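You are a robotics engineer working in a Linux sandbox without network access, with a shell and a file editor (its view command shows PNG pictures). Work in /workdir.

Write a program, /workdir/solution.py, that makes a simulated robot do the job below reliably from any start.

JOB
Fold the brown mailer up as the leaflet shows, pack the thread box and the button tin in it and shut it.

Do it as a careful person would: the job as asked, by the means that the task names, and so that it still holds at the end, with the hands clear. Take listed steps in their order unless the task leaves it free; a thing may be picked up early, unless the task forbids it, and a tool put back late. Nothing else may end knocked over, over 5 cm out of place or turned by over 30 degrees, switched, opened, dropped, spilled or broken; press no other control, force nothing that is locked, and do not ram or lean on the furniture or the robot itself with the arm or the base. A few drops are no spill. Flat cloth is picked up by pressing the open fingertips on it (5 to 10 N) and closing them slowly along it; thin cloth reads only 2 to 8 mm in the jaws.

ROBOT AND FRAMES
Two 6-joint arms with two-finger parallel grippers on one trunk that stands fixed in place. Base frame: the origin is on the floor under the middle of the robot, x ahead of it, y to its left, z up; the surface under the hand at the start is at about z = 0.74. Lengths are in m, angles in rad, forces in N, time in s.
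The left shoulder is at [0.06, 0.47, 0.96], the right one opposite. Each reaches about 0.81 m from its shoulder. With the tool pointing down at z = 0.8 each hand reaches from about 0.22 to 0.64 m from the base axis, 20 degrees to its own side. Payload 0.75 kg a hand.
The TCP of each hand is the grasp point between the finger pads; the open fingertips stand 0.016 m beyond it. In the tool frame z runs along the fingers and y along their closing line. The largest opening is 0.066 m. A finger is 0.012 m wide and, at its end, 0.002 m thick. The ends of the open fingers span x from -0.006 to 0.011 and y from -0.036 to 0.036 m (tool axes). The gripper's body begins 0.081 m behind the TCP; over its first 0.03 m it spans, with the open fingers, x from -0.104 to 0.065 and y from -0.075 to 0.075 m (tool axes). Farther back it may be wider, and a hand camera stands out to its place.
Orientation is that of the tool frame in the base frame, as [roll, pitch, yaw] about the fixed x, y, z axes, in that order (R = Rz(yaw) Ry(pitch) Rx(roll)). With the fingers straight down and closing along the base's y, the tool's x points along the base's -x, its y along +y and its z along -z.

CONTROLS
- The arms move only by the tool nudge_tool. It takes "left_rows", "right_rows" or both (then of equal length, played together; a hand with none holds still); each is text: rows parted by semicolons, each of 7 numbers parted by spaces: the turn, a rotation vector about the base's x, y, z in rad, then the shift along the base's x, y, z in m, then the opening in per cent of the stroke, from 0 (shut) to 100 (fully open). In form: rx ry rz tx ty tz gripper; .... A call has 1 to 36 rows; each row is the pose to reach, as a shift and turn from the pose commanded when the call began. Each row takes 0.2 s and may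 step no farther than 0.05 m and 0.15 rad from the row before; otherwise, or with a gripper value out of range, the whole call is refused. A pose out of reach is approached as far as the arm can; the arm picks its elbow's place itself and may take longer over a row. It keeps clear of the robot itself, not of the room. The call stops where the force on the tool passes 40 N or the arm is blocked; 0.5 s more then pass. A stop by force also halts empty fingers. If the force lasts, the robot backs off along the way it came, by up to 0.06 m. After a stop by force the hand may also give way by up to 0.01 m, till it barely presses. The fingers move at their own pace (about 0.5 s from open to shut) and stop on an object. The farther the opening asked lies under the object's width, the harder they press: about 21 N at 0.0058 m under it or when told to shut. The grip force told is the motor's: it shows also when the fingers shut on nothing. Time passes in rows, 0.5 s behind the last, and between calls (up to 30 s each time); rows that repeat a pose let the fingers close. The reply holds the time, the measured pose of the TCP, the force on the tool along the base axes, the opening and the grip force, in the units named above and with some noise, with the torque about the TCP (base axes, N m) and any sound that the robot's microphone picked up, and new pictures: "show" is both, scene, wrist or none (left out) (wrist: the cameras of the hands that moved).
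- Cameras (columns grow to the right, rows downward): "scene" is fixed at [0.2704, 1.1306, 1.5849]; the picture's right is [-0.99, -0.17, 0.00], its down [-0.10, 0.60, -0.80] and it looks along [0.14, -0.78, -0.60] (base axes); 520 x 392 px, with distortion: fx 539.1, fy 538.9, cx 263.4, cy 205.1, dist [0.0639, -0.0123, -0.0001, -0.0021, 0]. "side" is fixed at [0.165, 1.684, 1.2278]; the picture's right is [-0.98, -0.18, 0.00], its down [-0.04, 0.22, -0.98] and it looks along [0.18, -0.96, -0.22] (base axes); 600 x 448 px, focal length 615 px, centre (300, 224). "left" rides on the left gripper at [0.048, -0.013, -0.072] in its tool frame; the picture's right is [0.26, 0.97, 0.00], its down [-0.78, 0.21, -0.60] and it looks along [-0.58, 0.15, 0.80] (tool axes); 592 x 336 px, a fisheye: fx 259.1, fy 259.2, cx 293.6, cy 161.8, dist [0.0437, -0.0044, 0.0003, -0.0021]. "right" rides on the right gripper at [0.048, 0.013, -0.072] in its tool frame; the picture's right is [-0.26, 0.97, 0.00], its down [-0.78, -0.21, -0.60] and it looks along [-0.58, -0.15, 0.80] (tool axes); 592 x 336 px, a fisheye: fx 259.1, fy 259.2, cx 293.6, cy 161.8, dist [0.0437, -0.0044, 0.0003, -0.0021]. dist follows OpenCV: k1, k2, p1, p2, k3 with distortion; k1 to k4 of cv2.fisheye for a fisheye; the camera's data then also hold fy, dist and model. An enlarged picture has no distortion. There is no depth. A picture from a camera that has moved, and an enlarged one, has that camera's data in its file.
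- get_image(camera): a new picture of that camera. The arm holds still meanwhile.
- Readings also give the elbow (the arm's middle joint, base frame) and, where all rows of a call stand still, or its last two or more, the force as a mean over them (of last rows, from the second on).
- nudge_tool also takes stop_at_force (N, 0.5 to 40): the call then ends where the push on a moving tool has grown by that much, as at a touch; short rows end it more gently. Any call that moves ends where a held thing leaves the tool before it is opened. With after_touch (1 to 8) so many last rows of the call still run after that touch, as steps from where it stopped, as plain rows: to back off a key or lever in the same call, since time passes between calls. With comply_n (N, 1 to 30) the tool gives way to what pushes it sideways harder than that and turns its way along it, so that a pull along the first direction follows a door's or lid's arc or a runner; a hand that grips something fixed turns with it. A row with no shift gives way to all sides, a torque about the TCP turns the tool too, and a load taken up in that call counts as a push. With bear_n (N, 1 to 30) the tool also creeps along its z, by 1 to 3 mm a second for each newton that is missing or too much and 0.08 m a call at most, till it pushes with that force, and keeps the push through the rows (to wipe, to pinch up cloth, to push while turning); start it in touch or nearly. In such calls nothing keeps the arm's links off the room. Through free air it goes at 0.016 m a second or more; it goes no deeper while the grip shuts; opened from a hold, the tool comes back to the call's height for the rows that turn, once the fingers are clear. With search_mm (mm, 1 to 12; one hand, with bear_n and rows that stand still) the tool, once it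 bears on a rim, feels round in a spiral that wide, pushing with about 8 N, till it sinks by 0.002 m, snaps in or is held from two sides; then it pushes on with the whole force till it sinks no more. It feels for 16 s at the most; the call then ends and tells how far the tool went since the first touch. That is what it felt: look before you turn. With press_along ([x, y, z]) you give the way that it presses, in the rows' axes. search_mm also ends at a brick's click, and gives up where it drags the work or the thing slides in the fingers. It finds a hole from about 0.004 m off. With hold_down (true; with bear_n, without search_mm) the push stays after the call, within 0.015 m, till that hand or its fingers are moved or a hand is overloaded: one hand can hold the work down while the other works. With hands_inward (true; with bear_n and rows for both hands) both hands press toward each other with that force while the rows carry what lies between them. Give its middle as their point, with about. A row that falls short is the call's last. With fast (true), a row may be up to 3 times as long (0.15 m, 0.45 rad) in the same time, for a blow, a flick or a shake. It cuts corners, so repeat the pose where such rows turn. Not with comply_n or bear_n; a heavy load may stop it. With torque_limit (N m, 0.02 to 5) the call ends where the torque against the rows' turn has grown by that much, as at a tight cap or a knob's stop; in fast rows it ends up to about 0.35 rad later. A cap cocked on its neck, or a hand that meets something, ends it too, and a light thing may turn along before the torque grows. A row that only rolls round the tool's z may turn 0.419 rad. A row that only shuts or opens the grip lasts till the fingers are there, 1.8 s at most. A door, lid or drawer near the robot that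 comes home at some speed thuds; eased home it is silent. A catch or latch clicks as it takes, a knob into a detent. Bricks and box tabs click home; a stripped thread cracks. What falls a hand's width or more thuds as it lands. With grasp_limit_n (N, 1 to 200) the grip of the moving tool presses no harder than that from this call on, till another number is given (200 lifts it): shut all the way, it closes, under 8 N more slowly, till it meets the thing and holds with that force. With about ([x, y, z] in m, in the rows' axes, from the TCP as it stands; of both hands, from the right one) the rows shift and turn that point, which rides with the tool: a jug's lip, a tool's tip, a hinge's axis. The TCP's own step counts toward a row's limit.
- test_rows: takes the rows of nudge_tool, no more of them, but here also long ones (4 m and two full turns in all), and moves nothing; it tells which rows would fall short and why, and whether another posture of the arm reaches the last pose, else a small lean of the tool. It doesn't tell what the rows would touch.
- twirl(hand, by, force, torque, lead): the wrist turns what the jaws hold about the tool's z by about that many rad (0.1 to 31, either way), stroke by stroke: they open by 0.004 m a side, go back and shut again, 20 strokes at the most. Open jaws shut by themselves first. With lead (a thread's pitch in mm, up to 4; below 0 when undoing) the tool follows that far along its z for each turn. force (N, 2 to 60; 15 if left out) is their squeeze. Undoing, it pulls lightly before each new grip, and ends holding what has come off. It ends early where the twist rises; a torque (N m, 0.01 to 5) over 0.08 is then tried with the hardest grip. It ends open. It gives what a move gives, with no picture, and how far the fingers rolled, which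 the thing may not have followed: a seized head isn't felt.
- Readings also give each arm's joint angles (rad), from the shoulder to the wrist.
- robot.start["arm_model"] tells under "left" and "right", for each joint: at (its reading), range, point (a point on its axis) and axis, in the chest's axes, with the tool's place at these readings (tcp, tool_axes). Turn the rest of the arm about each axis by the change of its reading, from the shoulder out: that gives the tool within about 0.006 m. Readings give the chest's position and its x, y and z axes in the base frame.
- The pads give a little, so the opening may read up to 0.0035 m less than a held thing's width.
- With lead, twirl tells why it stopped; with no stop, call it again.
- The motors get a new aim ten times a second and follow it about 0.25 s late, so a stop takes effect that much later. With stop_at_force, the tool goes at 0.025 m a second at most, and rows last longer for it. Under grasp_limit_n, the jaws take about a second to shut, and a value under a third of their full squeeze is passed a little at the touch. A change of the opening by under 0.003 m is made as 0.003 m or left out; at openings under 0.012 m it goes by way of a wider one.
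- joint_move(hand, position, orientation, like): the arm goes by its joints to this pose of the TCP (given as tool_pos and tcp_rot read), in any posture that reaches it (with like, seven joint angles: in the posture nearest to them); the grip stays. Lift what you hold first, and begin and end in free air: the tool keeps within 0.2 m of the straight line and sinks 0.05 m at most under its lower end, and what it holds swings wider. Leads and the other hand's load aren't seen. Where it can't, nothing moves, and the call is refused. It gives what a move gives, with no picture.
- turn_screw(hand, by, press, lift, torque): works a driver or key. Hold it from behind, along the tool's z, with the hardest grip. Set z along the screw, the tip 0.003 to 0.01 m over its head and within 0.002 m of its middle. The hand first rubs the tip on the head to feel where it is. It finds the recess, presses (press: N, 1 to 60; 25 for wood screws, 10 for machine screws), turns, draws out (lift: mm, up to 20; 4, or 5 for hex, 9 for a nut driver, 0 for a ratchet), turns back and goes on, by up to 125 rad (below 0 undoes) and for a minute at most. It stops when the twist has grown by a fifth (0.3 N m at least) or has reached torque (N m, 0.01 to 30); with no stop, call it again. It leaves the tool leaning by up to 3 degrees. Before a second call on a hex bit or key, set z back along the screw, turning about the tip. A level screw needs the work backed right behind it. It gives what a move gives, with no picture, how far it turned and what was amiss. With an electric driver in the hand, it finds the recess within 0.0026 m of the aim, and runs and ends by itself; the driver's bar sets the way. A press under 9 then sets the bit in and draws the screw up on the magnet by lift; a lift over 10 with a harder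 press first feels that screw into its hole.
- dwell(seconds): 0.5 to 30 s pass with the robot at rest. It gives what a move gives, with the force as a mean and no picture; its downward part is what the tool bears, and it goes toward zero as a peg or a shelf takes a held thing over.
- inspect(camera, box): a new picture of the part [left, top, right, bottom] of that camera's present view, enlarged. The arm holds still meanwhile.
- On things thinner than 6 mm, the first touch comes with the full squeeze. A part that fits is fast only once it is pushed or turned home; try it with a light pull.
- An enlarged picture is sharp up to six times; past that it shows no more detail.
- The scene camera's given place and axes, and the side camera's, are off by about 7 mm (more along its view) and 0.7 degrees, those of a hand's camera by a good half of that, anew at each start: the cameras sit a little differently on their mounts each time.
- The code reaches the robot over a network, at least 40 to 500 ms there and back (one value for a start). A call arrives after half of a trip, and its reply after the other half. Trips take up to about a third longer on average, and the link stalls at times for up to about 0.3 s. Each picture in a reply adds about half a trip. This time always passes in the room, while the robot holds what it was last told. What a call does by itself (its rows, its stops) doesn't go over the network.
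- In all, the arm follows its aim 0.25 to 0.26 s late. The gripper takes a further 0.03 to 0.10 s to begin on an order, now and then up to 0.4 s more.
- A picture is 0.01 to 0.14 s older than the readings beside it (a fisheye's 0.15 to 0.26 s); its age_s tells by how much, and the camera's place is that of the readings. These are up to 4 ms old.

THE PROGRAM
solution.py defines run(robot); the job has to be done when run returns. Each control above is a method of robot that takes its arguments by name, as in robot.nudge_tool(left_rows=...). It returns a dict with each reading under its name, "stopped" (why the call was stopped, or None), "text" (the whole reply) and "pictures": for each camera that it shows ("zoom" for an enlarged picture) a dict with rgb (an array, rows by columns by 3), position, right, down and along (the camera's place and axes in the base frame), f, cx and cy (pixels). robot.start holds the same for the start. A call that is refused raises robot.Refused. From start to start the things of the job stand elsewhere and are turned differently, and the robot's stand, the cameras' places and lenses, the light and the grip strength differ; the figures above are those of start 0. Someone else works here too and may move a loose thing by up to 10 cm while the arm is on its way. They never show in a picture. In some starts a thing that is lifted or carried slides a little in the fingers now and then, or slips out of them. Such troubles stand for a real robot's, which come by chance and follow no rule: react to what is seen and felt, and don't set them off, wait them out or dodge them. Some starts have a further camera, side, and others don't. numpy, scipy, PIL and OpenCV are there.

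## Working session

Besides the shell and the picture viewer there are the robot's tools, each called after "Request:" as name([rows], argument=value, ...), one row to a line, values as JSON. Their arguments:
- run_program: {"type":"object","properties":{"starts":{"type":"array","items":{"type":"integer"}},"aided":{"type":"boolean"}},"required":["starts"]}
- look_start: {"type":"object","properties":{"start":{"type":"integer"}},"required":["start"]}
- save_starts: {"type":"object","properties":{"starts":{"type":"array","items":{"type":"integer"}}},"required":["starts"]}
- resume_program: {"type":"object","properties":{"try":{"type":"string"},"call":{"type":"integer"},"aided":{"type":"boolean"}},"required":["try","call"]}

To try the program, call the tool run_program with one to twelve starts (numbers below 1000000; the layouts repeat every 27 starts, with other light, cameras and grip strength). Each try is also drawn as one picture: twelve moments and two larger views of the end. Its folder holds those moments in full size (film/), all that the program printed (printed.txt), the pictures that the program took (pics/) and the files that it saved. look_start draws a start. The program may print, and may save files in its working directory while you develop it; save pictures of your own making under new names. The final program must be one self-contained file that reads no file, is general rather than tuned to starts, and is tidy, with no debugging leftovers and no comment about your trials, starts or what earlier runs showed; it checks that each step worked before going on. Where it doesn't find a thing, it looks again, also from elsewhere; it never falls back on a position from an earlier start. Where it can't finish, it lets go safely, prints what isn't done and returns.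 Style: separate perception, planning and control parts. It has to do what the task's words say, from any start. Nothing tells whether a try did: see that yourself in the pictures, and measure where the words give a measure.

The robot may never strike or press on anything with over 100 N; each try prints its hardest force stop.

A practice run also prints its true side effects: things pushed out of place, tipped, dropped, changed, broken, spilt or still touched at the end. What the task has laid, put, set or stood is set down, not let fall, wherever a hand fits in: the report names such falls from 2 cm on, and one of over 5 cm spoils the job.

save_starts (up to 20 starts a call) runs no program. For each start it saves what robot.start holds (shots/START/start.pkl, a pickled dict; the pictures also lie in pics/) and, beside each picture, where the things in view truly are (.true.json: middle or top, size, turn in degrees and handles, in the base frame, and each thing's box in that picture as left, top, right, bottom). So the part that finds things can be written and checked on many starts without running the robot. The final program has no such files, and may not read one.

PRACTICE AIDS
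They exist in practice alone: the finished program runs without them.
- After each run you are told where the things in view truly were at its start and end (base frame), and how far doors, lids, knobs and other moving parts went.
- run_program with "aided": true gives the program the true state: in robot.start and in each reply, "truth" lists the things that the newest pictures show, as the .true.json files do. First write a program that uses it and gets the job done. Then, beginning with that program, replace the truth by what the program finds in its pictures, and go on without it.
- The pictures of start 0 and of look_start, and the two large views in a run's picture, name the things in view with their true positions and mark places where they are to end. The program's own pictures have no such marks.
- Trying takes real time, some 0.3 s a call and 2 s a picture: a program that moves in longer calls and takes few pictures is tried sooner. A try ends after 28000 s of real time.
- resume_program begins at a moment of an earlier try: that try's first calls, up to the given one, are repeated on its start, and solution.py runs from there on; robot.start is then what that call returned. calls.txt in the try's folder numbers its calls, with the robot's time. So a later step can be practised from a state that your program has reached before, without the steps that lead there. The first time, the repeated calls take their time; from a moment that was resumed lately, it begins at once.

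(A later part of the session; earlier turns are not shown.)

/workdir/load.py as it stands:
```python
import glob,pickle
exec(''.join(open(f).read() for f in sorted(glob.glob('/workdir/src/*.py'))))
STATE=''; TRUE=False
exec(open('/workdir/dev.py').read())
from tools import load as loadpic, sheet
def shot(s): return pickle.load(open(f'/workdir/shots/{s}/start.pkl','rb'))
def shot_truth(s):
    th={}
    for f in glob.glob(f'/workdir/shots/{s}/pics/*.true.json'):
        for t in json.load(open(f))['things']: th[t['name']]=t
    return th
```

```bash
cd /workdir && cat src/f_skills.py
```

```text
# ---------------------------------------------------------------- control: the moves on the mailer
# Points are in mm and attitudes in degrees, in the mailer's frame.

class Skills:
    def __init__(self, arms, mailer):
        self.arms, self.mailer = arms, mailer
        self.last_grasp = None

    def travel(self, hand, tip, width=None):
        if width is not None:
            hand.grip = 100 * width * MM / OPENING
        self.arms.travel(hand, tip, self.mailer)

    def park(self, hand):
        self.travel(hand, rest_pose(hand))

    def follow(self, hand, stops, **options):
        """Go through pairs of a pose and an opening in mm."""
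        self.arms.move(hand, *(tip for tip, _ in stops), widths=[width * MM for _, width in stops], **options)

    # Holding the mailer

    def touch_down(self, hand, hold, force):
        """Bear on the flat card with the shut fingers; `hold` is a spot, a lean and a spin."""
        high, over, down = way_down(self.mailer, hold)
        self.travel(hand, high, 0)
        self.arms.move(hand, over)
        self.arms.settle(hand)
        self.arms.move(hand, down, speed=0.02)
        self.arms.press(hand, force / 2)
        self.arms.press(hand, force)

    def pinch(self, hand, force, *way):
        """Come down over a wall and take it by its faces."""
        self.travel(hand, drawn_back(way[0], 0.045), 32)
        self.arms.settle(hand)
        self.arms.move(hand, *way, speed=0.06)
        self.arms.set_grip(hand, 0, grasp_limit_n=force)
        if hand.width < 0.6 * MM:
            raise Failure("the fingers shut on nothing")

    def hold_flat(self, hand):
        self.touch_down(hand, flat_hold(hand, self.mailer), 13)

    def hold_floor(self, hand):
        self.touch_down(hand, ((18, -68), (-22, -37), 165), 13)

    def hold_front(self, hand):
        """Take the front wall, which sets it upright."""
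        self.pinch(hand, 15, *(front_grasp(hand, self.mailer, angle) for angle in (self.mailer.angles["front"], 90)))
        self.mailer.angles["front"] = 88

    def hold_side(self, hand):
        """Take a finished side wall and bear down on it; the left hand stays clear of the folded wing."""
        u, lean, spin = (-22, 35, 0) if hand.side == "left" else (0, 17, 180)
        self.pinch(hand, FULL_GRIP, self.mailer.tool((u, 84 * SIDES[hand.side], 44), (-lean, 0), spin))
        self.arms.press(hand, 12)

    def hold_ear(self, hand):
        """Take a back ear and bear down on it, which draws the back wall upright."""
        mailer, side, name = self.mailer, SIDES[hand.side], f"{hand.side} back ear"

        def grasp(angle):  # the ear turned a little outward leaves room for the other hand
            ear = mailer.moved_with(name, {"back": 90, name: 90}, {"back": angle, name: 78})
            return ear.tool((20, 84.8 * side, 28), (-32, 0), -180 * side)

        self.pinch(hand, FULL_GRIP, grasp(mailer.angles["back"]))
        hand.push = -12 * UP
        self.arms.move(hand, grasp(93), speed=0.01)
        mailer.angles["back"] = 89

    def let_go(self, hand):
        """Stop bearing down, open the fingers if they hold anything, and draw back."""
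        arms = self.arms
        hand.push = np.zeros(3)
        if hand.goal[2, 3] < TABLE_Z + 10 * MM:
            arms.move(hand, shifted(hand.goal, 15 * MM * UP), speed=0.04)
        else:
            arms.play({hand: [hand.aim]})
            arms.set_grip(hand, max(hand.width, 0.026))
        arms.move(hand, drawn_back(hand.goal, 0.055))

    def withdraw(self, hand):
        """Get a hand clear of the work from wherever it stands; it keeps a good that it carries."""
        if hand.width < 0.03:
            hand.load = np.zeros((0, 3))
        try:
            if len(hand.load):
                self.arms.move(hand, shifted(hand.goal, 0.05 * UP), speed=0.05)
            elif hand.goal[2, 3] < TABLE_Z + 0.2:
                self.let_go(hand)
        except Failure:
            self.arms.anchor(hand)

    def drag(self, target):
        """Slide the flat blank along the table under the fingertips; it takes both hands to turn it."""
        arms, mailer = self.arms, self.mailer
        holds = drag_holds(arms.hands.values(), mailer, target)
        for hand in arms.hands.values():
            if hand in holds:
                self.touch_down(hand, holds[hand], 9)
            else:
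                self.park(hand)
        ends = {hand: target @ inverse(mailer.frame) @ hand.goal for hand in holds}
        for hand, end in ends.items():
            way = (end - hand.goal)[:3, 3]
            hand.push += 3 * way / max(np.linalg.norm(way), 0.02)
        arms.move_together(ends, 0.05)
        mailer.frame = target
        for hand in ends:
            self.let_go(hand)

    def slide(self, hand, target):
        """Slide the mailer to a place by the wall that the hand pinches, and bear down on it there."""
        arms, mailer = self.arms, self.mailer
        hand.push = np.zeros(3)
        arms.move(hand, target @ inverse(mailer.frame) @ hand.goal, speed=0.05)
        arms.settle(hand, UP)
        arms.press(hand, 10)
        mailer.frame = target

    def slip_under(self, hand, way, rise, tilt):
        """The other hand lifts and tilts the mailer by its front wall while this one slips a finger under the card."""
        arms, holder = self.arms, self.arms.other(hand)
        self.travel(hand, way[0], 66)
        arms.move(hand, way[1])
        arms.settle(hand)
        held, trim, holder.push = holder.goal, holder.trim, np.zeros(3)
        roll = self.mailer.frame[:3, 0] * SIDES[hand.side] * np.radians(tilt)
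        arms.move(holder, shifted(turn_about(held[:3, 3], roll) @ held, rise * MM * UP), speed=0.03)
        arms.settle(holder)
        arms.move(hand, *way[2:], speed=0.05)
        holder.trim = trim
        arms.move(holder, held, speed=0.03)
        arms.press(holder, 10)

    # Front and back wall

    def prise_front(self, hand):
        """Raise the flat front wall by its edge: one finger closes on the edge, the other bears
        on the floor behind the crease, and the hand turns about that one."""
        arms, mailer = self.arms, self.mailer
        near, far = -1, 1

        def tool(finger, u, z, turn):
            return mailer.tool((u, 24, z), (turn, 0), -90, finger * hand.width / 2 / MM)

        def height(finger):
            return apply(inverse(mailer.frame) @ hand.tip, [0, finger * hand.width / 2, 0])[2] / MM

        self.travel(hand, mailer.tool((-84, 24, 50), (-4, 0), -90), 66)
        arms.move(hand, tool(near, -117, 6.5, -4), speed=0.06)
        arms.settle(hand)
        arms.move(hand, tool(near, -117, -3, -4), speed=0.02)
        table = height(near)
        arms.move(hand, tool(near, -116, table + 0.5, -4), tool(near, -109.5, table + 0.5, -4), speed=0.015)
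        arms.settle(hand, UP)
        lean, pivot = -2.4, table + 3
        for _ in range(4):
            hand.aim = hand.joints_for(tool(far, -43.5, pivot, lean))
            arms.press(hand, 11, far, 2 * mailer.frame[:3, 0])
            pivot = height(far)
            step = pivot - height(near)
            if 2.3 < step < 3.3:
                break
            lean -= np.degrees((2.9 - step) * MM / OPENING)
        arms.set_grip(hand, 50 * MM, grasp_limit_n=5)
        if hand.width > 56 * MM:
            for rock in (0.7, 0):
                arms.play({hand: [hand.joints_for(tool(far, -43.5, pivot, lean + rock))] * 2})
            arms.move(hand, tool(far, -43.5, pivot, lean + 8), speed=0.015)
            lean = 40
            arms.move(hand, tool(far, -43.5, pivot, lean), speed=0.025)
            mailer.angles["front"] = 19
        hand.push = np.zeros(3)
        arms.move(hand, tool(far, -47, pivot + 15, lean), speed=0.06)
        hand.grip = 100.0
        arms.move(hand, tool(far, -55, pivot + 55, 0))

    def fold_front(self, hand):
        """Sweep the front wall over, far past the right angle at which it is to rest, and hold it till the crease sets."""
        def fingers(*way):
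            return [self.mailer.tool((u, -32, z), (0, 21), -90, -33.3) for u, z in way]

        self.travel(hand, *fingers((-118, 60)), 66)
        self.arms.move(hand, *fingers((-118, 20)))
        self.arms.settle(hand)
        self.arms.move(hand, *fingers((-118, 6), (-108, 8), (-98, 22), (-85, 34), (-72, 42), (-55, 47), (-36, 45),
                                      (-23, 36)), speed=0.04)
        self.arms.move(hand, *fingers((-13, 23)), speed=0.004)  # the ears' corners rub on the sides and give way slowly
        self.arms.wait(7)
        self.arms.move(hand, *fingers((-30, 42), (-55, 50), (-70, 55)), speed=0.05)
        self.arms.move(hand, *fingers((-70, 100)))
        self.mailer.angles.update({"front": 83, "left front ear": -8, "right front ear": -8})

    def slip_under_lid(self, hand):
        self.slip_under(hand, [self.mailer.tool((150, v, z), (0, 55), 0, 33.3)
                               for v, z in ((155, 45), (144, 7), (70, 5))], 36, 8)

    def lift_back(self, hand):
        """With a finger under the lid, raise it and the back wall half way."""
        def finger(angle, v, lean, spin):
            return self.mailer.tool(behind_back_wall(angle, 93, v, 2.5), lean, spin, 33.3)

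        way = [finger(*stop) for stop in ((8, 64, (0, 55), 0), (15, 56, (0, 55), -5), (30, 55, (0, 55), -20),
                                          (50, 55, (0, 55), -40), (70, 55, (0, 55), -60), (85, 58, (8, 52), -78))]
        self.arms.move(hand, *way, speed=0.05)
        self.arms.wait(4)
        self.arms.move(hand, way[4], way[3], finger(28, 55, (0, 55), -25), finger(28, 150, (0, 55), -25))
        self.mailer.angles["back"] = 42

    def fold_back(self, hand):
        """Push the raised back wall over by the lid, and hold it till the crease sets."""
        def fingers(*way):
            return [self.mailer.tool(behind_back_wall(angle, radius, v, 4), lean, spin) for angle, radius, v, lean, spin in way]

        self.travel(hand, *fingers((25, 95, 150, (20, 55), -60)), 0)
        self.arms.move(hand, *fingers((25, 95, 50, (20, 55), -60), (55, 95, 50, (20, 55), -60), (75, 95, 50, (25, 50), -70),
                                      (92, 93, 50, (28, 40), -80), (105, 90, 50, (25, 25), -90), (122, 87, 50, (15, 18), -90),
                                      (135, 76, 45, (8, 15), -90)), speed=0.09)
        self.arms.move(hand, *fingers((141, 62, 40, (5, 12), -90), (143, 52, 40, (0, 10), -90)), speed=0.04)
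        for _ in range(5):  # the ears' corners now rub on the sides, and only give way to a steady push
            hand.aim = hand.joints.copy()
            self.arms.press(hand, 13, aside=-8 * self.mailer.frame[:3, 0])
            self.arms.wait(2)
            if (hand.tip - self.mailer.frame)[2, 3] < 33 * MM:
                break
        self.arms.wait(5)
        hand.push = np.zeros(3)
        self.arms.move(hand, *fingers((138, 56, 45, (8, 15), -90), (120, 72, 50, (15, 18), -90), (105, 85, 50, (25, 25), -90), (80, 85, 50, (35, 35), -90),
                                      (65, 85, 50, (35, 40), -90), (65, 85, 150, (25, 35), -90)))
        self.mailer.angles.update({"back": 87, "left back ear": -16, "right back ear": -16})

    def nudge_back(self, hand):
        """Straddle a flat wing and push the back wall upright by the lid; let it come back gently."""
        finger = partial(astride_wing, hand, self.mailer)
        behind = 68 + 120 * np.tan(np.radians(90 - self.mailer.angles["back"]))
        self.travel(hand, finger(behind, 150), 66)
        self.arms.move(hand, finger(behind, 66))
        self.arms.move(hand, finger(44, 66), speed=0.04)
        self.arms.move(hand, finger(75, 66), speed=0.02)
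        self.arms.move(hand, finger(90, 70), finger(90, 150))

    def lay_wing_back(self, hand):
        """Push a wing that stands a little forward out of the side's way."""
        finger = partial(astride_wing, hand, self.mailer)
        self.travel(hand, finger(85, 160), 66)
        self.arms.move(hand, finger(85, 112))
        self.arms.settle(hand)
        self.arms.move(hand, finger(122, 112), speed=0.04)
        self.arms.move(hand, finger(95, 112), finger(95, 160))
        self.mailer.angles[f"{hand.side} wing"] = 0

    # Ears and sides

    def fold_ear(self, hand, end):
        """Push an ear round with the shut fingers, far past the right angle at which it is to rest."""
        arms, mailer, name = self.arms, self.mailer, f"{hand.side} {end} ear"
        beside = partial(beside_ear, hand, mailer, end)
        start, gap = np.clip(mailer.angles[name], -30, 0), 27 if end == "back" else 20
        self.travel(hand, beside(start, 70, gap), 0)
        arms.move(hand, beside(start, 38, gap))
        arms.settle(hand)
        arms.move(hand, *map(beside, (start, 10, 35, 60, 90, 120, 140, 158)), speed=0.06)
        arms.wait(3)
        arms.move(hand, beside(140), beside(115), beside(85), beside(75, 38, 10), speed=0.08)
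        mailer.angles.update({name: 88, "back": min(mailer.angles["back"], 76)})
        arms.move(hand, drawn_back(hand.goal, 0.06))

    def raise_side(self, hand):
        """Slip one open finger under a side and swing it upright."""
        side = SIDES[hand.side]

        def fingers(*way):
            return [self.mailer.tool((-12, side * (88.2 + radius * np.cos(np.radians(angle))), radius * np.sin(np.radians(angle))),
                                     (0, 42 * side), 0, 33.3 * side) for radius, angle in way]

        self.slip_under(hand, fingers((150, 16), (138, 6), (126, 5), (111, 4)), 18, 3.5)
        self.arms.move(hand, *fingers((105, 15), (98, 30), (95, 50), (92, 75), (88, 96)), speed=0.08)
        self.arms.wait(3)
        self.arms.move(hand, *fingers((92, 80), (110, 55), (150, 40)))
        self.mailer.angles[f"{hand.side} outer"] = 48

    def push_side_over(self, hand):
        """Push a raised side over its ears with the inner finger."""
        finger = partial(astride_side, hand, self.mailer)
        self.travel(hand, *finger(200, 72, 66, 20))
        self.follow(hand, [finger(130, 85, 66, 12), finger(90, 92, 66, 5), finger(66, 97, 66), finger(54, 94, 66)], speed=0.07)

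    def squeeze_side(self, hand):
        """Go down astride a side that has been pushed over, and squeeze its two walls together."""
        finger = partial(astride_side, hand, self.mailer)
        self.follow(hand, [finger(44, 78, 66), finger(42, 61, 66), finger(45, 46, 58), finger(54, 31, 42)], speed=0.04)
        self.follow(hand, [finger(60, 20, 32), finger(65, 11, 25, 0, -4)], speed=0.03)
        hand.grip = 0.0
        self.arms.move(hand, finger(80, 11.5, 9.5, 0, 3)[0], speed=0.012, grasp_limit_n=FULL_GRIP)

    def loosen_side(self, hand):
        """Let a squeezed side spring half way back, for another try."""
        finger = partial(astride_side, hand, self.mailer)
        hand.push = np.zeros(3)
        self.follow(hand, [finger(62, 24, 30), finger(54, 33, 42), finger(45, 46, 58), finger(42, 61, 66)],
                    speed=0.03, grasp_limit_n=FULL_GRIP)

    def stroke_side(self, hand):
        """Stroke a rolled side downward under a light grip, which draws its tab into the slot."""
        arms, side = self.arms, SIDES[hand.side]
        high, low = (self.mailer.tool((-10, side * 85, z), (-8, 0), -180 * side) for z in (32, 21))
        hand.push = np.zeros(3)
        arms.set_grip(hand, 0.014)
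        arms.move(hand, high, speed=0.05)
        arms.set_grip(hand, 0, grasp_limit_n=14)
        hand.push = -16 * UP
        arms.move(hand, low, speed=0.01)

    # Goods

    def pick_up(self, hand, good):
        arms, grasp = self.arms, choose_grasp(hand, good, self.mailer)
        self.travel(hand, shifted(grasp, 0.035 * UP), 66)
        arms.settle(hand)
        arms.move(hand, grasp, speed=0.05)
        arms.set_grip(hand, good.size[1] + 4 * MM)
        arms.set_grip(hand, 0, grasp_limit_n=10)
        if not good.fills(hand.width):
            raise Failure(f"the fingers missed the {good.name}")
        hand.load, self.last_grasp = apply(inverse(grasp) @ good.frame, good.rims), grasp
        arms.move(hand, shifted(grasp, 0.05 * UP))

    def put_back(self, hand):
        """Set the held good down where it was picked up."""
        self.travel(hand, shifted(self.last_grasp, 0.05 * UP))
        self.arms.move(hand, self.last_grasp, speed=0.04)
        hand.load = np.zeros((0, 3))
        self.arms.set_grip(hand, OPENING)
        self.arms.move(hand, shifted(self.last_grasp, 0.06 * UP))

    def put_in(self, hand, good):
        """Set the held good down on the mailer's floor, right of its middle."""
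        arms = self.arms

        def over(rise, u=0):
            return self.mailer.tool((u, -22, 8.5 + rise), (-17, -3), 180)

        self.travel(hand, over(90, -22))
        if not good.fills(hand.width):
            hand.load = np.zeros((0, 3))
            raise Failure(f"the {good.name} slipped from the fingers")
        arms.move(hand, over(70))
        arms.settle(hand)
        arms.move(hand, over(10), speed=0.07)
        arms.settle(hand)
        arms.move(hand, over(-2), speed=0.02)
        arms.set_grip(hand, good.size[1] + 6 * MM)
        hand.load, good.frame = np.zeros((0, 3)), self.mailer.frame @ pose(position=(0, -22 * MM, CARD / 2))
        arms.move(hand, over(65))

    def push_left(self, hand):
        """Make room for the second good: the opening fingers slide the first one to the left."""
        def spot(v, z, roll):
            return self.mailer.tool((0, v, z), (-17, -roll), 180)

        self.travel(hand, spot(-52, 72, 0), 0)
        self.arms.move(hand, spot(-52, 9, 0))
        self.follow(hand, [(spot(-17, 9, 4), 66)], speed=0.025, grasp_limit_n=FULL_GRIP)
        self.follow(hand, [(spot(-22, 15, 4), 55), (spot(-22, 85, 6), 55)])

    # Lid

    def fold_wing(self, hand):
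        """Sweep a wing round with one finger, then squeeze it toward the lid with both. The finger
        goes ahead of the wing's crease by as much more as arm, lid and box give way."""
        side = SIDES[hand.side]

        def fingers(*way):
            return [(self.mailer.tool((51.5 - ahead, side * (76.8 + outward), 113), (0, 60 * side), -90 * side, -side * width / 2),
                     width) for ahead, outward, width in way]

        self.travel(hand, *fingers((-20, 85, 50))[0])
        self.follow(hand, fingers((-18, 39, 50)))
        self.arms.settle(hand)
        self.follow(hand, fingers((0, 39, 50), (29, 35, 50), (42, 25, 54), (46, 12, 54), (44, -2, 54), (38, -17, 46)),
                    speed=0.04, grasp_limit_n=FULL_GRIP)
        self.follow(hand, fingers((27.5, -25, 33), (17.5, -30, 21)), speed=0.025)
        self.arms.wait(8)
        self.follow(hand, fingers((31, -18, 38), (38, -4, 48), (39, 17, 50), (51, 55, 50)), speed=0.06)
        self.mailer.angles[f"{hand.side} wing"] = 87

    def fold_tuck(self, hand):
        """Pinch the tuck flap from the side and turn it about its crease."""
        arms, mailer = self.arms, self.mailer

        def grasp(angle):
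            tuck = mailer.moved_with("tuck", {"back": 90}, {**mailer.angles, "tuck": angle})
            return tuck.tool((51.5, -55, 189), (0, -88), -90)

        now = mailer.angles["tuck"]
        self.pinch(hand, FULL_GRIP, grasp(now))
        arms.move(hand, *map(grasp, np.linspace(now, 110, 6)[1:]), speed=0.06)
        arms.wait(4)
        arms.move(hand, grasp(85), grasp(65), speed=0.08)
        mailer.angles["tuck"] = 61
        arms.set_grip(hand, 0.03)
        arms.move(hand, drawn_back(hand.goal, 0.065))

    def shut_lid(self, hand):
        """Take lid and tuck flap across their corner, lead the flap in behind the front wall and press the lid down."""
        mailer = self.mailer

        def on_tuck(lid, tuck, width, rise=0):
            return mailer.tool(corner_spots(lid, tuck, 32)[0] + rise * UP, (15, 10), -90, -width / 2), width

        def on_both(lid, tuck):
            front, rear = corner_spots(lid, tuck)
            return mailer.tool((front + rear) / 2, (90 - lid - tuck / 2, 0), -90), np.linalg.norm(front - rear)

        self.travel(hand, *on_tuck(0, 60, 66, 30))
        self.arms.settle(hand)
        self.follow(hand, [on_tuck(0, 65, 66), on_tuck(6, 90, 60), on_tuck(14, 104, 48), on_both(22, 114)], speed=0.035)
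        self.follow(hand, [on_both(35, 120), on_both(50, 120), on_both(60, 120), on_both(68, 118)], speed=0.035)
        self.follow(hand, [on_lid(mailer, 72, 28, 50), on_lid(mailer, 80, 15)], speed=0.03)
        self.press_lid(hand)

    def press_lid(self, hand):
        """Press the lid down with one finger, and hold it till its crease sets."""
        self.arms.move(hand, on_lid(self.mailer, 92, 5)[0], speed=0.03)
        self.arms.press(hand, 6, 1)
        self.arms.wait(8)
        hand.push = np.zeros(3)
        self.arms.move(hand, shifted(hand.goal, 0.06 * UP), speed=0.04)
        self.mailer.angles.update(dict.fromkeys(("lid", "tuck", "left wing", "right wing"), 90))
```

```bash
cd /workdir && cat src/g_job.py
```

```text
# ---------------------------------------------------------------- the job

# `changed` names the creases and goods to look at after `act`; `place` numbers one of the work places.
Step = namedtuple("Step", "purpose act changed done place holder hold_kind", defaults=(None, None, None))


class Job:
    """Decides what to do next from what it sees, and checks each step."""

    def __init__(self, robot):
        self.arms = Arms(robot)
        self.mailer = Mailer(None)
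        self.skills = Skills(self.arms, self.mailer)
        self.goods = [Good("thread box", (80, 46, 18), "red", False), Good("button tin", (53, 53, 17), "blue", True)]
        self.places, self.table_edge = None, None
        self.holder, self.hold_kind = None, None

    # Looking

    def survey(self):
        """Find the blank, and calibrate arms and cameras on it."""
        arms, mailer = self.arms, self.mailer
        for side, hand in arms.hands.items():
            found = find_mount(Picture(arms.robot.start["pictures"][side]), hand.mount)
            if found is not None:
                hand.seen_mount, hand.mount_weight = found
            hand.mount = hand.seen_mount
            arms.anchor(hand)
        arms.play({hand: hand.swing([hand.joints_for(rest_pose(hand))]) for hand in arms.hands.values()})
        for _ in range(3):
            before = arms.look_over_scene()
            pictures = [before] + [arms.look(hand) for hand in arms.hands.values()]
            mailer.frame = search_blank(pictures, (0.35, 0.1), 0.25, np.radians(np.arange(-60, 61, 4)))
            self.table_edge = self.table_edge or mailer.frame[0, 3] - 0.1
            views = {hand: self.view_blank(hand) for hand in arms.hands.values()}
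            if min(map(len, views.values())) >= 3 and not blank_has_moved(before, arms.look_over_scene(), mailer):
                mailer.frame = calibrate(views, mailer.frame)
                self.places = work_places(self.table_edge, mailer.frame[2, 3])
                return
        raise Failure("the flat mailer is not to be seen")

    def view_blank(self, hand):
        """A hand's views of the blank from several postures."""
        views, frame = [], self.mailer.frame
        for tip in survey_poses(hand, frame):
            with suppress(Failure):
                self.skills.travel(hand, tip)
            picture = self.arms.look(hand)
            yaws = rotvec(frame[:3, :3])[2] + np.radians(np.arange(-9, 10, 3))
            fit = fit_blank(picture, search_blank([picture], frame[:2, 3], 0.05, yaws))
            if fit is not None:
                views.append((hand.joints.copy(), *fit))
        self.skills.park(hand)
        return views

    def observe(self, *changed):
        """Measure the mailer's place, and the named creases and goods, with the free hands' cameras.
        While in doubt, look again from elsewhere."""
        if all(hand is self.holder or len(hand.load) for hand in self.arms.hands.values()):
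            self.release()
        hands = [hand for hand in self.arms.hands.values() if hand is not self.holder and not len(hand.load)]
        pictures = []
        for enough, *tips in zip((GOOD_FIT, GOOD_FIT, LEAST_FIT), *(watch_poses(hand, self.mailer) for hand in hands)):
            for hand, tip in zip(hands, tips):
                self.skills.travel(hand, tip, 66)
            pictures += [self.arms.look(hand).cut_off(self.table_edge) for hand in hands]
            if self.measure(pictures, [name for name in CREASES if name in set(changed) - self.mailer.fixed], enough):
                break
        else:
            raise Failure("the mailer is not to be made out")
        for good in self.goods:
            if good.name in changed:
                self.note(good, pictures)

    def measure(self, pictures, changed, enough):
        seen, fit = track(pictures, self.mailer, changed)
        if fit > enough:
            self.mailer.frame, self.mailer.angles = seen.frame, seen.angles
        return fit > enough

    def note(self, good, pictures):
        """Note where the pictures show a good; returns the share of its outline that they show."""
        frame, share = max((locate(picture, good, self.table_edge) for picture in pictures), key=lambda fit: fit[1])
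        good.frame = frame if share > 0.3 else None
        return share

    def sees(self, good):
        return self.note(good, [self.arms.look(self.arms.right)]) > 0.6

    def find(self, good):
        """Look for a good where it was last seen or where the scene camera shows it, then all over the table."""
        guesses = good.frame, locate(self.arms.look_over_scene(), good, self.table_edge)[0]
        for spot in [frame[:3, 3] for frame in guesses if frame is not None] + list(SEARCH_SPOTS):
            for _ in range(2):
                self.skills.travel(self.arms.right, look_down_pose(self.arms.right, spot), 66)
                if self.sees(good) or self.is_packed(good):
                    return
                if good.frame is None:
                    break
                spot = good.frame[:3, 3]
        raise Failure(f"the {good.name} is not to be found")

    def place_in_mailer(self, good):
        return np.full(3, np.inf) if good.frame is None else apply(inverse(self.mailer.frame), good.frame[:3, 3]) / MM

    def is_packed(self, good):
        return (np.abs(self.place_in_mailer(good)[:2]) < (36, 66)).all()

    # Holding and placing the mailer

    def release(self):
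        if self.holder is not None:
            hand, self.holder = self.holder, None
            self.skills.let_go(hand)

    def take_hold(self, hand, kind):
        self.release()
        getattr(self.skills, f"hold_{kind}")(hand)
        self.holder, self.hold_kind = hand, kind

    def hold(self, hand, kind, place):
        """Take hold of the mailer and check it; a hand that has its front wall also slides it to the place."""
        if (self.holder, self.hold_kind) != (hand, kind):
            self.free_hands()
            self.take_hold(hand, kind)
        if kind == "front":
            self.skills.slide(hand, place)
        expected = self.mailer.frame
        self.observe()
        if not lies_at(self.mailer, expected, 0.014, 8):
            self.free_hands()

    def free_hands(self):
        if self.holder is not None:
            self.release()
            self.observe()

    def bring(self, place, hand):
        """Move the mailer to a place, with this hand if it can."""
        if self.mailer.angles["front"] < 60:
            self.free_hands()
            self.skills.drag(place)
            self.observe()
        else:
            hands = [hand for hand in (hand, self.arms.other(hand)) if not len(hand.load)]
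            hand = easiest(hands, lambda hand: front_ease(hand, self.mailer, place), 0.1)
            self.hold(hand, "front", place)

    def prepare(self, place, holder, kind, exactly=False):
        """Have the mailer lie at a place, held by that hand in that way."""
        if exactly and not lies_at(self.mailer, place, 0.008, 3):
            self.bring(place, holder or self.arms.left)
        for _ in range(6):
            held = (self.holder, self.hold_kind) == (holder, kind)
            if not lies_at(self.mailer, place, 0.02, 8) or (kind == "front" and not held):
                self.bring(place, holder or self.arms.left)
            elif holder is None:
                return self.free_hands()
            elif not held:
                self.hold(holder, kind, place)
            else:
                return
        raise Failure("the mailer does not stay in its place")

    def recover(self, changed):
        """After a try that went wrong, draw both hands back and see how things stand."""
        self.holder = None
        for hand in self.arms.hands.values():
            self.skills.withdraw(hand)
        try:
            self.observe(*changed, "front", "back")
        except Failure:
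            self.observe(*changed, *CREASES)

    # Steps

    def lift_back(self):
        self.skills.slip_under_lid(self.arms.left)
        self.take_hold(self.arms.right, "floor")
        self.skills.lift_back(self.arms.left)

    def raise_side(self, hand):
        if self.mailer.angles[f"{hand.side} wing"] > 3.5 and "back" in self.mailer.fixed:
            self.skills.lay_wing_back(hand)
        self.skills.raise_side(hand)

    def roll_side(self, hand):
        """Roll a side in till its tab clicks. It can only do so while the back wall stands upright."""
        arms, skills, other = self.arms, self.skills, self.arms.other(hand)
        if self.mailer.angles["back"] < 86:
            skills.nudge_back(hand)
            self.observe("back")
            if self.mailer.angles["back"] < 83:
                self.hold(other, "ear", None)
        clicks, panels = arms.clicks, [f"{hand.side} {panel}" for panel in ("outer", "top", "inner")]
        skills.push_side_over(hand)
        self.mailer.angles.update(zip(panels, (52, 34, 72)))  # where the side springs back to without a click
        for attempt in range(3):
            if attempt and self.hold_kind != "ear":
                self.take_hold(other, "ear")
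            if attempt:
                skills.loosen_side(hand)
            skills.squeeze_side(hand)
            if arms.clicks == clicks:
                skills.stroke_side(hand)
            if arms.clicks > clicks:
                self.mailer.lock(hand.side)
                break
        skills.let_go(hand)

    def fetch(self, good):
        """Pick a good up; if the mailer stands too near it, the other hand takes that aside meanwhile."""
        hand = self.arms.right
        if max(grasp_ease(hand, self.mailer, grasp) for grasp in grasps_of(good)) < 0.08:
            self.hold(self.arms.left, "front", self.places[1])
        self.skills.travel(hand, shifted(choose_grasp(hand, good, self.mailer), 0.08 * UP), 66)
        if not self.sees(good):
            self.find(good)
        self.skills.pick_up(hand, good)
        if self.holder is not None:
            self.skills.travel(hand, shifted(hand.goal, [0, -0.1, 0.03]))
            self.skills.slide(self.holder, self.places[2])

    def pack(self, good):
        hand = self.arms.right
        if not len(hand.load):
            self.find(good)
            if self.is_packed(good):
                return
            self.fetch(good)
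        self.observe()
        self.skills.put_in(hand, good)

    def fold_wing(self, hand):
        self.skills.fold_wing(hand)
        self.release()  # only the other hand's camera sees this wing

    def shut_lid(self):
        self.skills.park(self.arms.right)
        self.skills.shut_lid(self.arms.left)

    def press_lid(self):
        hand = self.arms.left
        self.skills.travel(hand, shifted(on_lid(self.mailer, self.mailer.angles["lid"], 5)[0], 0.02 * UP), 66)
        self.skills.press_lid(hand)

    def steps(self):
        """The job in the leaflet's order."""
        left, right, skills, (box, tin) = self.arms.left, self.arms.right, self.skills, self.goods

        def fold(purpose, act, changed, least, *setting):
            return Step(purpose, act, changed, lambda: self.mailer.angles[changed[0]] > least, *setting)

        def ears(hand, holder):
            return [fold(f"fold the {hand.side} {end} ear in", partial(skills.fold_ear, hand, end),
                         [f"{hand.side} {end} ear", "back"], 55, 1, holder, "front") for end in ("back", "front")]

        def side(hand, holder, place):
            outer = f"{hand.side} outer"
            return [fold(f"raise the {hand.side} side", partial(self.raise_side, hand), [outer], 30, place, holder, "front"),
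                    Step(f"roll the {hand.side} side in", partial(self.roll_side, hand), [outer],
                         lambda: outer in self.mailer.fixed, 2, holder, "front")]

        def pack(good):
            return Step(f"pack the {good.name}", partial(self.pack, good), [good.name], partial(self.is_packed, good), 2)

        def wing(hand, holder):
            return fold(f"fold the {hand.side} wing in", partial(self.fold_wing, hand), [f"{hand.side} wing"], 76, 2, holder, "side")

        return [
            fold("prise the front wall up", partial(skills.prise_front, left), ["front"], 10, 0, right, "flat"),
            fold("fold the front wall", partial(skills.fold_front, left), ["front"], 66, 0, right, "flat"),
            fold("lift the back wall", self.lift_back, ["back", "left wing"], 28, 1, right, "front"),
            fold("fold the back wall", partial(skills.fold_back, left), ["back", "lid"], 72, 1, right, "flat"),
            *ears(left, right),
            *ears(right, left),
            *side(right, left, 1),
            *side(left, right, 2),
            pack(box),
            Step("make room for the button tin", partial(skills.push_left, right), [box.name],
                 lambda: 33 < self.place_in_mailer(box)[1] < 66, 2),
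            pack(tin),
            wing(left, right),
            fold("fold the tuck flap in", partial(skills.fold_tuck, right), ["tuck"], 45, 2, left, "side"),
            wing(right, left),
            fold("shut the lid", self.shut_lid, ["lid"], 66, 2),
            fold("press the lid home", self.press_lid, ["lid"], 84),
        ]

    def carry_out(self, step, before=None):
        """Try a step till it is seen to be done; a try that fails may also have undone the step before."""
        trouble = "it did not hold"
        for attempt in range(4):
            if step.done():
                return
            try:
                if attempt and before is not None:
                    self.carry_out(before)
                if step.place is not None:
                    self.prepare(self.places[step.place], step.holder, step.hold_kind, attempt > 0)
                step.act()
                self.observe(*step.changed)
            except Failure as failure:
                trouble = failure
            else:
                if step.done():
                    return
            self.recover(step.changed)
        if not step.done():
            raise Failure(trouble)

    def clear_hands(self):
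        """Set down what is carried, let go and get the hands clear."""
        for hand in self.arms.hands.values():
            with suppress(Failure):
                self.skills.withdraw(hand)
                if len(hand.load):
                    self.skills.put_back(hand)
                self.skills.park(hand)


def run(robot):
    job = Job(robot)
    steps, before = job.steps(), None
    try:
        job.survey()
        job.observe()
        while steps:
            job.carry_out(steps[0], before)
            before = steps.pop(0)
        print("The mailer is folded, packed and shut.")
    except Failure as failure:
        print(f"Stopped, because {failure}. Not done: {'; '.join(step.purpose for step in steps)}.")
    job.clear_hands()
```

```bash
cd /workdir && cat lg2.py | head -30; python3 lg2.py 072_start26 left 536 550 | cut -c1-200; for s in 4 9 10 11 19 21 22 24 25 26; do echo -n "$s: "; awk '/^#17/{print prev; getline; print; exit} {prev=$0}' runs/072_start$s/say.txt | cut -c1-90 | tr '\n' '|'; echo; done
```

```text
import sys
from load import *
# lg2.py RUNPAT side from to : per-call fingertips in the mailer frame
np.set_printoptions(precision=1,suppress=True,linewidth=200)
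d=glob.glob('runs/'+sys.argv[1])[0]; s=sys.argv[2]
log=pickle.load(open(d+'/log.pkl','rb')); H=Hand(s,shot(20)); c,o=pickle.load(open(d+'/ck_end.pkl','rb')); H=loadobj(o).arms.hands[s]
f=lambda T,w:' '.join('(%.0f %.0f %.1f)'%tuple(p) for p in apply(Mi@T,[[0,w/2,0],[0,-w/2,0]] if w>.012 else [[0,0,0]])*1000)
for e in log:
    r=e['r']
    if int(sys.argv[3])<=e['call']<=int(sys.argv[4]) and s+'_joint angles' in r:
        h=e['hands'][s]; H.read(r); H.aim=h['aim']; Mi=inverse(e['frame']); w=[x for x in e['where'] if x[0] not in('play','g','move','follow')]
        print(e['call'],w[-1][0][:9],''.join(m[0] for m in e['moved']),f(H.tip,H.width),'miss(%.0f %.0f %.0f)'%tuple(Mi[:3,:3]@(H.tip-H.goal)[:3,3]*1000),'F(%.0f %.0f %.0f)'%tuple(Mi[:3,:3]@H.force),'w%.1f g%.0f'%(H.width*1000,r[s+'_grip_force']),(r['stopped'] or '')[11:60],r.get('heard') or '')
537 call r (5 149 183.9) (-2 105 232.2) miss(0 1 -2) F(-1 -0 -0) w65.6 g0  
538 call l (86 14 188.3) (22 15 205.3) miss(-2 0 -1) F(-16 11 -5) w65.6 g0  
539 call l (89 14 189.3) (26 15 206.4) miss(1 0 0) F(-17 10 -4) w65.6 g0  
540 call l (31 14 129.4) (-3 14 135.7) miss(5 -1 5) F(-5 4 5) w35.4 g2  
541 call l (-10 14 88.2) (-35 13 68.9) miss(3 -1 2) F(3 -3 9) w32.0 g4  
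542 call l (-12 14 75.1) (-76 14 57.4) miss(5 -1 2) F(-5 8 4) w66.0 g1  
543 call l (-6 13 70.6) (-71 12 63.1) miss(13 -2 12) F(-6 10 15) w66.0 g1  
544 call l (-7 13 70.1) (-72 12 63.2) miss(12 -2 12) F(5 -2 25) w66.0 g1  
545 call  (-8 13 69.9) (-74 12 63.1) miss(10 -2 11) F(2 -1 26) w66.0 g1  
546 call l (-19 14 116.2) (-85 14 110.7) miss(-1 -1 -2) F(-0 -1 -7) w65.6 g0  
547 call l (-19 202 92.4) (-26 180 153.5) miss(-2 2 -2) F(3 1 3) w65.6 g0  
548 call r (-20 202 92.5) (-27 179 153.6) miss(-3 2 -2) F(3 -0 2) w65.6 g0  
4:  O[437] q0.97 (359 79 y3) d(5 -1 1)  tuck=63/62| O[450] q0.94 (347 78 y-1) d(2 2 1)  LT=84/94 LI=96/86 RW=18/16|
9:  O[414] q0.99 (348 82 y6) d(0 -1 0)  tuck=61/62| O[427] q0.99 (345 78 y4) d(0 -3 0)  RW=87/90|
10:  O[436] q0.84 (351 96 y2) d(-1 3 -1)  tuck=62/62| O[451] q0.97 (349 93 y0) d(1 1 -1)  LT=84/90 RW=96/91|
11:  O[412] q0.99 (357 85 y3) d(2 -1 0)  tuck=62/61| O[425] q0.90 (346 82 y-2) d(1 -1 0)  LI=96/90 RW=33/29|
19:  O[455] q0.93 (359 91 y-1) d(4 4 -0)  tuck=61/62| O[468] q0.96 (357 87 y-3) d(5 1 0)  RW=88/89|
21:  O[424] q0.99 (353 77 y5) d(3 3 1)  tuck=62/62| O[437] q0.99 (351 75 y3) d(4 2 1)  RW=85/86|
22:  O[451] q0.98 (353 85 y5) d(-1 3 -0)  tuck=61/61| O[464] q0.98 (351 83 y3) d(0 1 -0)  LT=84/93 RW=88/89|
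24:  O[427] q0.98 (350 80 y4) d(-10 -0 0)  tuck=60/60| O[441] q0.98 (349 78 y3) d(-9 -2 -0)  LT=84/93 LI=96/86 RW=88/89|
25:  O[445] q0.93 (352 90 y1) d(-7 4 -0)  tuck=63/63| O[459] q0.98 (350 89 y0) d(-5 3 0)  RW=87/88|
26:  O[480] q0.86 (361 84 y5) d(3 -1 -0)  tuck=62/61| O[495] q0.91 (354 82 y0) d(3 1 -1)  RW=30/29|
```

```bash
cd /workdir && cat src/e_control.py
```

```text
# ---------------------------------------------------------------- control: the arms

FRICTION = np.array([3, 13, 11, 6, 8, 8]) * 1e-3  # how far each joint trails its command, rad
STIFFNESS = np.array([45, 265, 227, 10.4, 37, 10.4])  # N m a radian
MOST_TRIM = np.array([0.08, 0.03, 0.03, 0.2, 0.08, 0.08])  # as much as some 10 N at the fingertips need
ROW_TIME = 0.2


def step_length(a, b):
    """The step between two poses, as a part of the longest that a row may take."""
    return max(np.linalg.norm((b - a)[:3, 3]) / 0.048, np.linalg.norm(rotvec(b[:3, :3] @ a[:3, :3].T)) / 0.145)


def short_steps(commands, steps):
    """The steps (for each hand a pose and a grip), with the too long ones split."""
    out = []
    for step in steps:
        parts = int(max(step_length(commands[hand], step[hand][0]) for hand in step)) + 1
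        out += [{hand: (between(commands[hand], goal, (i + 1) / parts), grip) for hand, (goal, grip) in step.items()}
                for i in range(parts)]
        commands = {hand: goal for hand, (goal, _) in step.items()}
    return out


class Hand:
    """One arm. Poses given to it are true poses of the point between the fingertips."""

    def __init__(self, side, start):
        self.side = side
        self.kinematics = Kinematics(start, side)
        self.offsets, self.trim, self.heading = np.zeros(6), np.zeros(6), np.zeros(6)
        self.push, self.pushing_finger = np.zeros(3), 0
        self.load = np.zeros((0, 3))  # points of what the hand carries
        self.read(start)
        self.aim, self.grip, self.anchored = self.joints.copy(), 100.0, False
        self.told_mount = inverse(self.kinematics.forward(self.joints)) @ Picture(start["pictures"][side]).told
        self.mount = self.seen_mount = self.told_mount
        self.mount_weight = np.diag(1 / MOUNT_SPREAD)
        self.command = self.kinematics.forward(self.joints + self.sag(self.joints))

    def read(self, reply):
        self.joints = np.array(reply[f"{self.side}_joint angles"])[Kinematics.JOINTS]
        self.width = reply[f"{self.side}_gripper_width"]
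        self.force = np.array(reply[f"{self.side}_ft_force"])

    def tip_at(self, joints):
        return self.kinematics.forward(joints + self.offsets) @ pose(position=TIP)

    def joints_for(self, tip):
        joints = self.kinematics.solve(tip @ pose(position=-TIP))
        return None if joints is None else joints - self.offsets

    def joints_near(self, tip):
        """Joint angles for a pose; at the end of the arm's reach or by the platform, for that pose leaned a little."""
        def room(pose_):
            return min(self.margin(pose_), 10 * platform_distance(hand_points(pose_, self.grip * OPENING / 100)) - 0.04)

        leaned = tip
        for lean in np.radians([2, 4, 6, 8]):
            if room(leaned) > 0.04:
                break
            axes = [rot(UP * way) @ [lean, 0, 0] for way in np.radians(range(0, 360, 30))]
            leaned = max((turn_about(tip[:3, 3], axis) @ tip for axis in axes), key=room)
        return self.joints_for(leaned)

    def margin(self, tip):
        return self.kinematics.margin(self.joints_for(tip))

    @property
    def tip(self):
        return self.tip_at(self.joints)

    @property
    def goal(self):
        return self.tip_at(self.aim)

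    @property
    def camera(self):
        return self.kinematics.forward(self.joints + self.offsets) @ self.mount

    def parts(self):
        """Points of the convex parts of hand and forearm, as they stand."""
        elbow, _, wrist = self.kinematics.chain(self.joints)[1][2:5]
        forearm = np.linspace(elbow, wrist, 6)[:, None] + 0.04 * np.vstack([np.eye(3), -np.eye(3)])
        return hand_parts(self.tip, self.width) + [forearm.reshape(-1, 3)]

    def sag(self, joints):
        """What to add to the joints' command against their sagging under the arm's weight."""
        upper, fore = np.sin(joints[1] + self.kinematics.crook), np.sin(joints[1] + joints[2])
        return -np.array([0, 0.012 * upper + 0.009 * fore, 0.007 * fore, 0, 0, 0])

    def strain(self, joints):
        """What to add to the joints' command so that the pushing finger exerts its push."""
        lever = self.kinematics.forward(joints)[:3, :3] @ (TIP + [0, self.pushing_finger * self.width / 2, 0])
        return self.kinematics.jacobian(joints).T @ np.r_[self.push, np.cross(lever, self.push)] / STIFFNESS

    def command_for(self, joints):
        """Take `joints` as the next aim; the pose to command for it, leading each joint by its friction."""
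        self.heading = np.clip(self.heading + (joints - self.aim) / (0.03 if self.push.any() else 0.003), -1, 1)
        self.aim = joints
        return self.kinematics.forward(joints + self.sag(joints) + self.strain(joints) + self.trim + FRICTION * self.heading)

    def rows(self, steps):
        """The text of one call's rows, from pairs of a pose to command and a grip."""
        begin, self.command = self.command, steps[-1][0]
        rows = [(*rotvec(c[:3, :3] @ begin[:3, :3].T), *(c - begin)[:3, 3], grip) for c, grip in steps]
        return ";".join(" ".join(f"{x:.6f}" for x in row) for row in rows)

    def halted(self):
        """A stop has made the measured pose the commanded one."""
        self.aim, self.command = self.joints.copy(), self.kinematics.forward(self.joints)
        self.trim, self.push = np.zeros(6), np.zeros(3)

    def correct(self, bearing, gain=0.8):
        """Trim the command by what the hand misses of its aim, except along the direction it bears on."""
        level = self.joints_for(shifted(self.goal, bearing * (bearing @ (self.tip - self.goal)[:3, 3])))
        miss = (self.aim if level is None else level) - self.joints
        overshot = (miss * self.heading < 0) & (np.abs(miss) > 0.002)
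        self.heading = np.where(overshot, -np.sign(self.heading), self.heading)
        self.trim = np.clip(self.trim + gain * miss * np.where(overshot, 0.5, 1), -MOST_TRIM, MOST_TRIM)

    def row_counts(self, tips, speed):
        counts = []
        for a, b in zip([self.goal, *tips], tips):
            turn = np.linalg.norm(rotvec(b[:3, :3] @ a[:3, :3].T))
            way = max(np.linalg.norm((b - a)[:3, 3]), turn * 0.1)
            counts.append(max(1, int(np.ceil(max(way / (speed * ROW_TIME), turn / 0.1) - 0.01))))
        return counts

    def line(self, tips, speed=0.1):
        """Joint angles, row by row, along straight lines through the poses."""
        rows = [self.joints_near(between(a, b, (k + 1) / count))
                for a, b, count in zip([self.goal, *tips], tips, self.row_counts(tips, speed)) for k in range(count)]
        if min(self.kinematics.margin(joints) for joints in rows) < 0:
            raise Failure(f"the {self.side} hand cannot reach {np.round(tips[-1][:3, 3], 3)}")
        return rows

    def swing(self, postures):
        """Joint angles, row by row, on the joints' direct ways through the postures."""
        rows = []
        for a, b in zip([self.aim] + postures, postures):
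            rates = [self.kinematics.jacobian(joints) @ (b - a) for joints in np.linspace(a, b, 5)]
            count = int(max(max(np.linalg.norm(r[:3]) / 0.033, np.linalg.norm(r[3:]) / 0.11) for r in rates)) + 1
            rows += list(np.linspace(a, b, count + 1)[1:])
        return rows


class Arms:
    """Both arms and the cameras."""

    def __init__(self, robot):
        self.robot = robot
        self.hands = {side: Hand(side, robot.start) for side in SIDES}
        self.left, self.right = self.hands["left"], self.hands["right"]
        self.reply, self.clicks = None, 0

    def call(self, control, **arguments):
        """Use one of the robot's moving controls and take in its readings."""
        try:
            self.reply = getattr(self.robot, control)(**arguments)
        except self.robot.Refused as refusal:
            raise Stopped(f"a move was refused: {refusal}") from refusal
        self.clicks += "click" in (self.reply.get("heard") or "")
        for hand in self.hands.values():
            hand.read(self.reply)

    def anchor(self, hand, command=None):
        """Make the commanded pose known by giving it outright; where that is refused, the measured one has to do."""
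        command = hand.command_for(hand.aim) if command is None else command
        hand.command, hand.anchored = hand.kinematics.forward(hand.joints), False
        with suppress(Stopped):
            self.call("joint_move", hand=hand.side, position=command[:3, 3].tolist(), like=np.insert(hand.joints, 2, 0.0).tolist(),
                      orientation=Rotation.from_matrix(command[:3, :3]).as_euler("xyz").tolist())
            hand.anchored = not self.reply["stopped"]
            hand.command = command if hand.anchored else hand.kinematics.forward(hand.joints)

    def give_up(self, reason):
        """A stop has reset both hands' commands."""
        for hand in self.hands.values():
            hand.halted()
            self.anchor(hand)
        raise Stopped(reason)

    def play(self, paths, grips=None, **options):
        """Run rows of joint angles; `paths` maps hands to their rows, `grips` gives a grip for each row."""
        steps = []
        for k in range(max(len(path) for path in paths.values())):
            for hand in paths if grips is not None else ():
                hand.grip = grips[k]
            steps.append({hand: (hand.command_for(path[min(k, len(path) - 1)]), hand.grip) for hand, path in paths.items()})
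        while steps:
            steps = short_steps({hand: hand.command for hand in steps[0]}, steps)
            rows = {f"{hand.side}_rows": hand.rows([step[hand] for step in steps[:36]]) for hand in steps[0]}
            self.call("nudge_tool", **rows, **options)
            stopped, done = self.reply["stopped"] or "", 36
            if "left the tool" in stopped:
                done = int(stopped.split("row ")[1].split()[0])
                steps = self.take_up(steps, done)
            elif stopped or "out of reach" in self.reply["text"]:
                self.give_up(stopped or "a hand could not follow its way")
            else:
                steps = steps[done:]

    def take_up(self, steps, done):
        """Card that slides between the fingers stops a call and resets both hands' commands: restore
        them, and give the steps that remain."""
        idle = {hand: (hand.command, hand.grip) for hand in self.hands.values() if hand not in steps[0]}
        for hand in idle:
            self.anchor(hand, hand.kinematics.forward(hand.joints))
        for hand, (command, _) in steps[done - 1].items():
            self.anchor(hand, command)
        return [{**step, **idle} for step in steps[done:] or steps[-1:]]

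    def move(self, hand, *tips, speed=0.1, widths=None, **options):
        """Go along straight lines through the poses, with the fingers `widths` apart at them."""
        grips = None
        if widths is not None:
            ends = np.cumsum([0, *hand.row_counts(tips, speed)])
            grips = np.interp(np.arange(ends[-1]) + 1, ends, [hand.grip, *(100 * np.array(widths) / OPENING)]).clip(0, 100)
        self.play({hand: hand.line(tips, speed)}, grips, **options)

    def move_together(self, tips, speed):
        """Take hands along straight lines to their poses, in step."""
        count = max(hand.row_counts([tip], speed)[0] for hand, tip in tips.items())
        self.play({hand: hand.line([between(hand.goal, tip, (k + 1) / count) for k in range(count)], 2 * speed)
                   for hand, tip in tips.items()})

    def other(self, hand):
        return self.right if hand is self.left else self.left

    def travel(self, hand, tip, mailer):
        """Go to a pose through free air."""
        hand.trim, hand.push = np.zeros(6), np.zeros(3)
        self.play({hand: hand.swing(plan_travel(hand, tip, mailer, self.other(hand)))})
        if not hand.anchored or np.linalg.norm((hand.tip - hand.goal)[:3, 3]) > 0.014:
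            self.anchor(hand)

    def set_grip(self, hand, width, **options):
        hand.grip = float(np.clip(100 * width / OPENING, 0, 100))
        self.play({hand: [hand.aim] * 3}, **options)

    def settle(self, hand, bearing=np.zeros(3)):
        """Trim the command until the hand is where it is aimed, except along the direction it bears on."""
        for _ in range(2):
            miss = (hand.tip - hand.goal)[:3, 3]
            if np.linalg.norm(miss - bearing * (bearing @ miss)) < 2 * MM:
                break
            hand.correct(bearing)
            self.play({hand: [hand.aim]})

    def press(self, hand, force, finger=0, aside=0):
        """Bear down where the hand stands with about that force, and push with the vector `aside`."""
        hand.push, hand.pushing_finger = aside - UP * force, finger
        hand.heading = np.clip(hand.strain(hand.aim) / FRICTION, -1, 1)
        self.play({hand: [hand.aim] * 2})

    def wait(self, seconds):
        self.call("dwell", seconds=seconds)
        if self.reply["stopped"]:
            self.give_up(self.reply["stopped"])

    def look(self, hand):
        picture = Picture(self.robot.get_image(camera=hand.side)["pictures"][hand.side], hand.camera)
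        picture.hide(hand.parts()[:2] + self.other(hand).parts())
        return picture

    def look_over_scene(self):
        picture = Picture(self.robot.get_image(camera="scene")["pictures"]["scene"])
        picture.hide(self.left.parts() + self.right.parts())
        return picture
```

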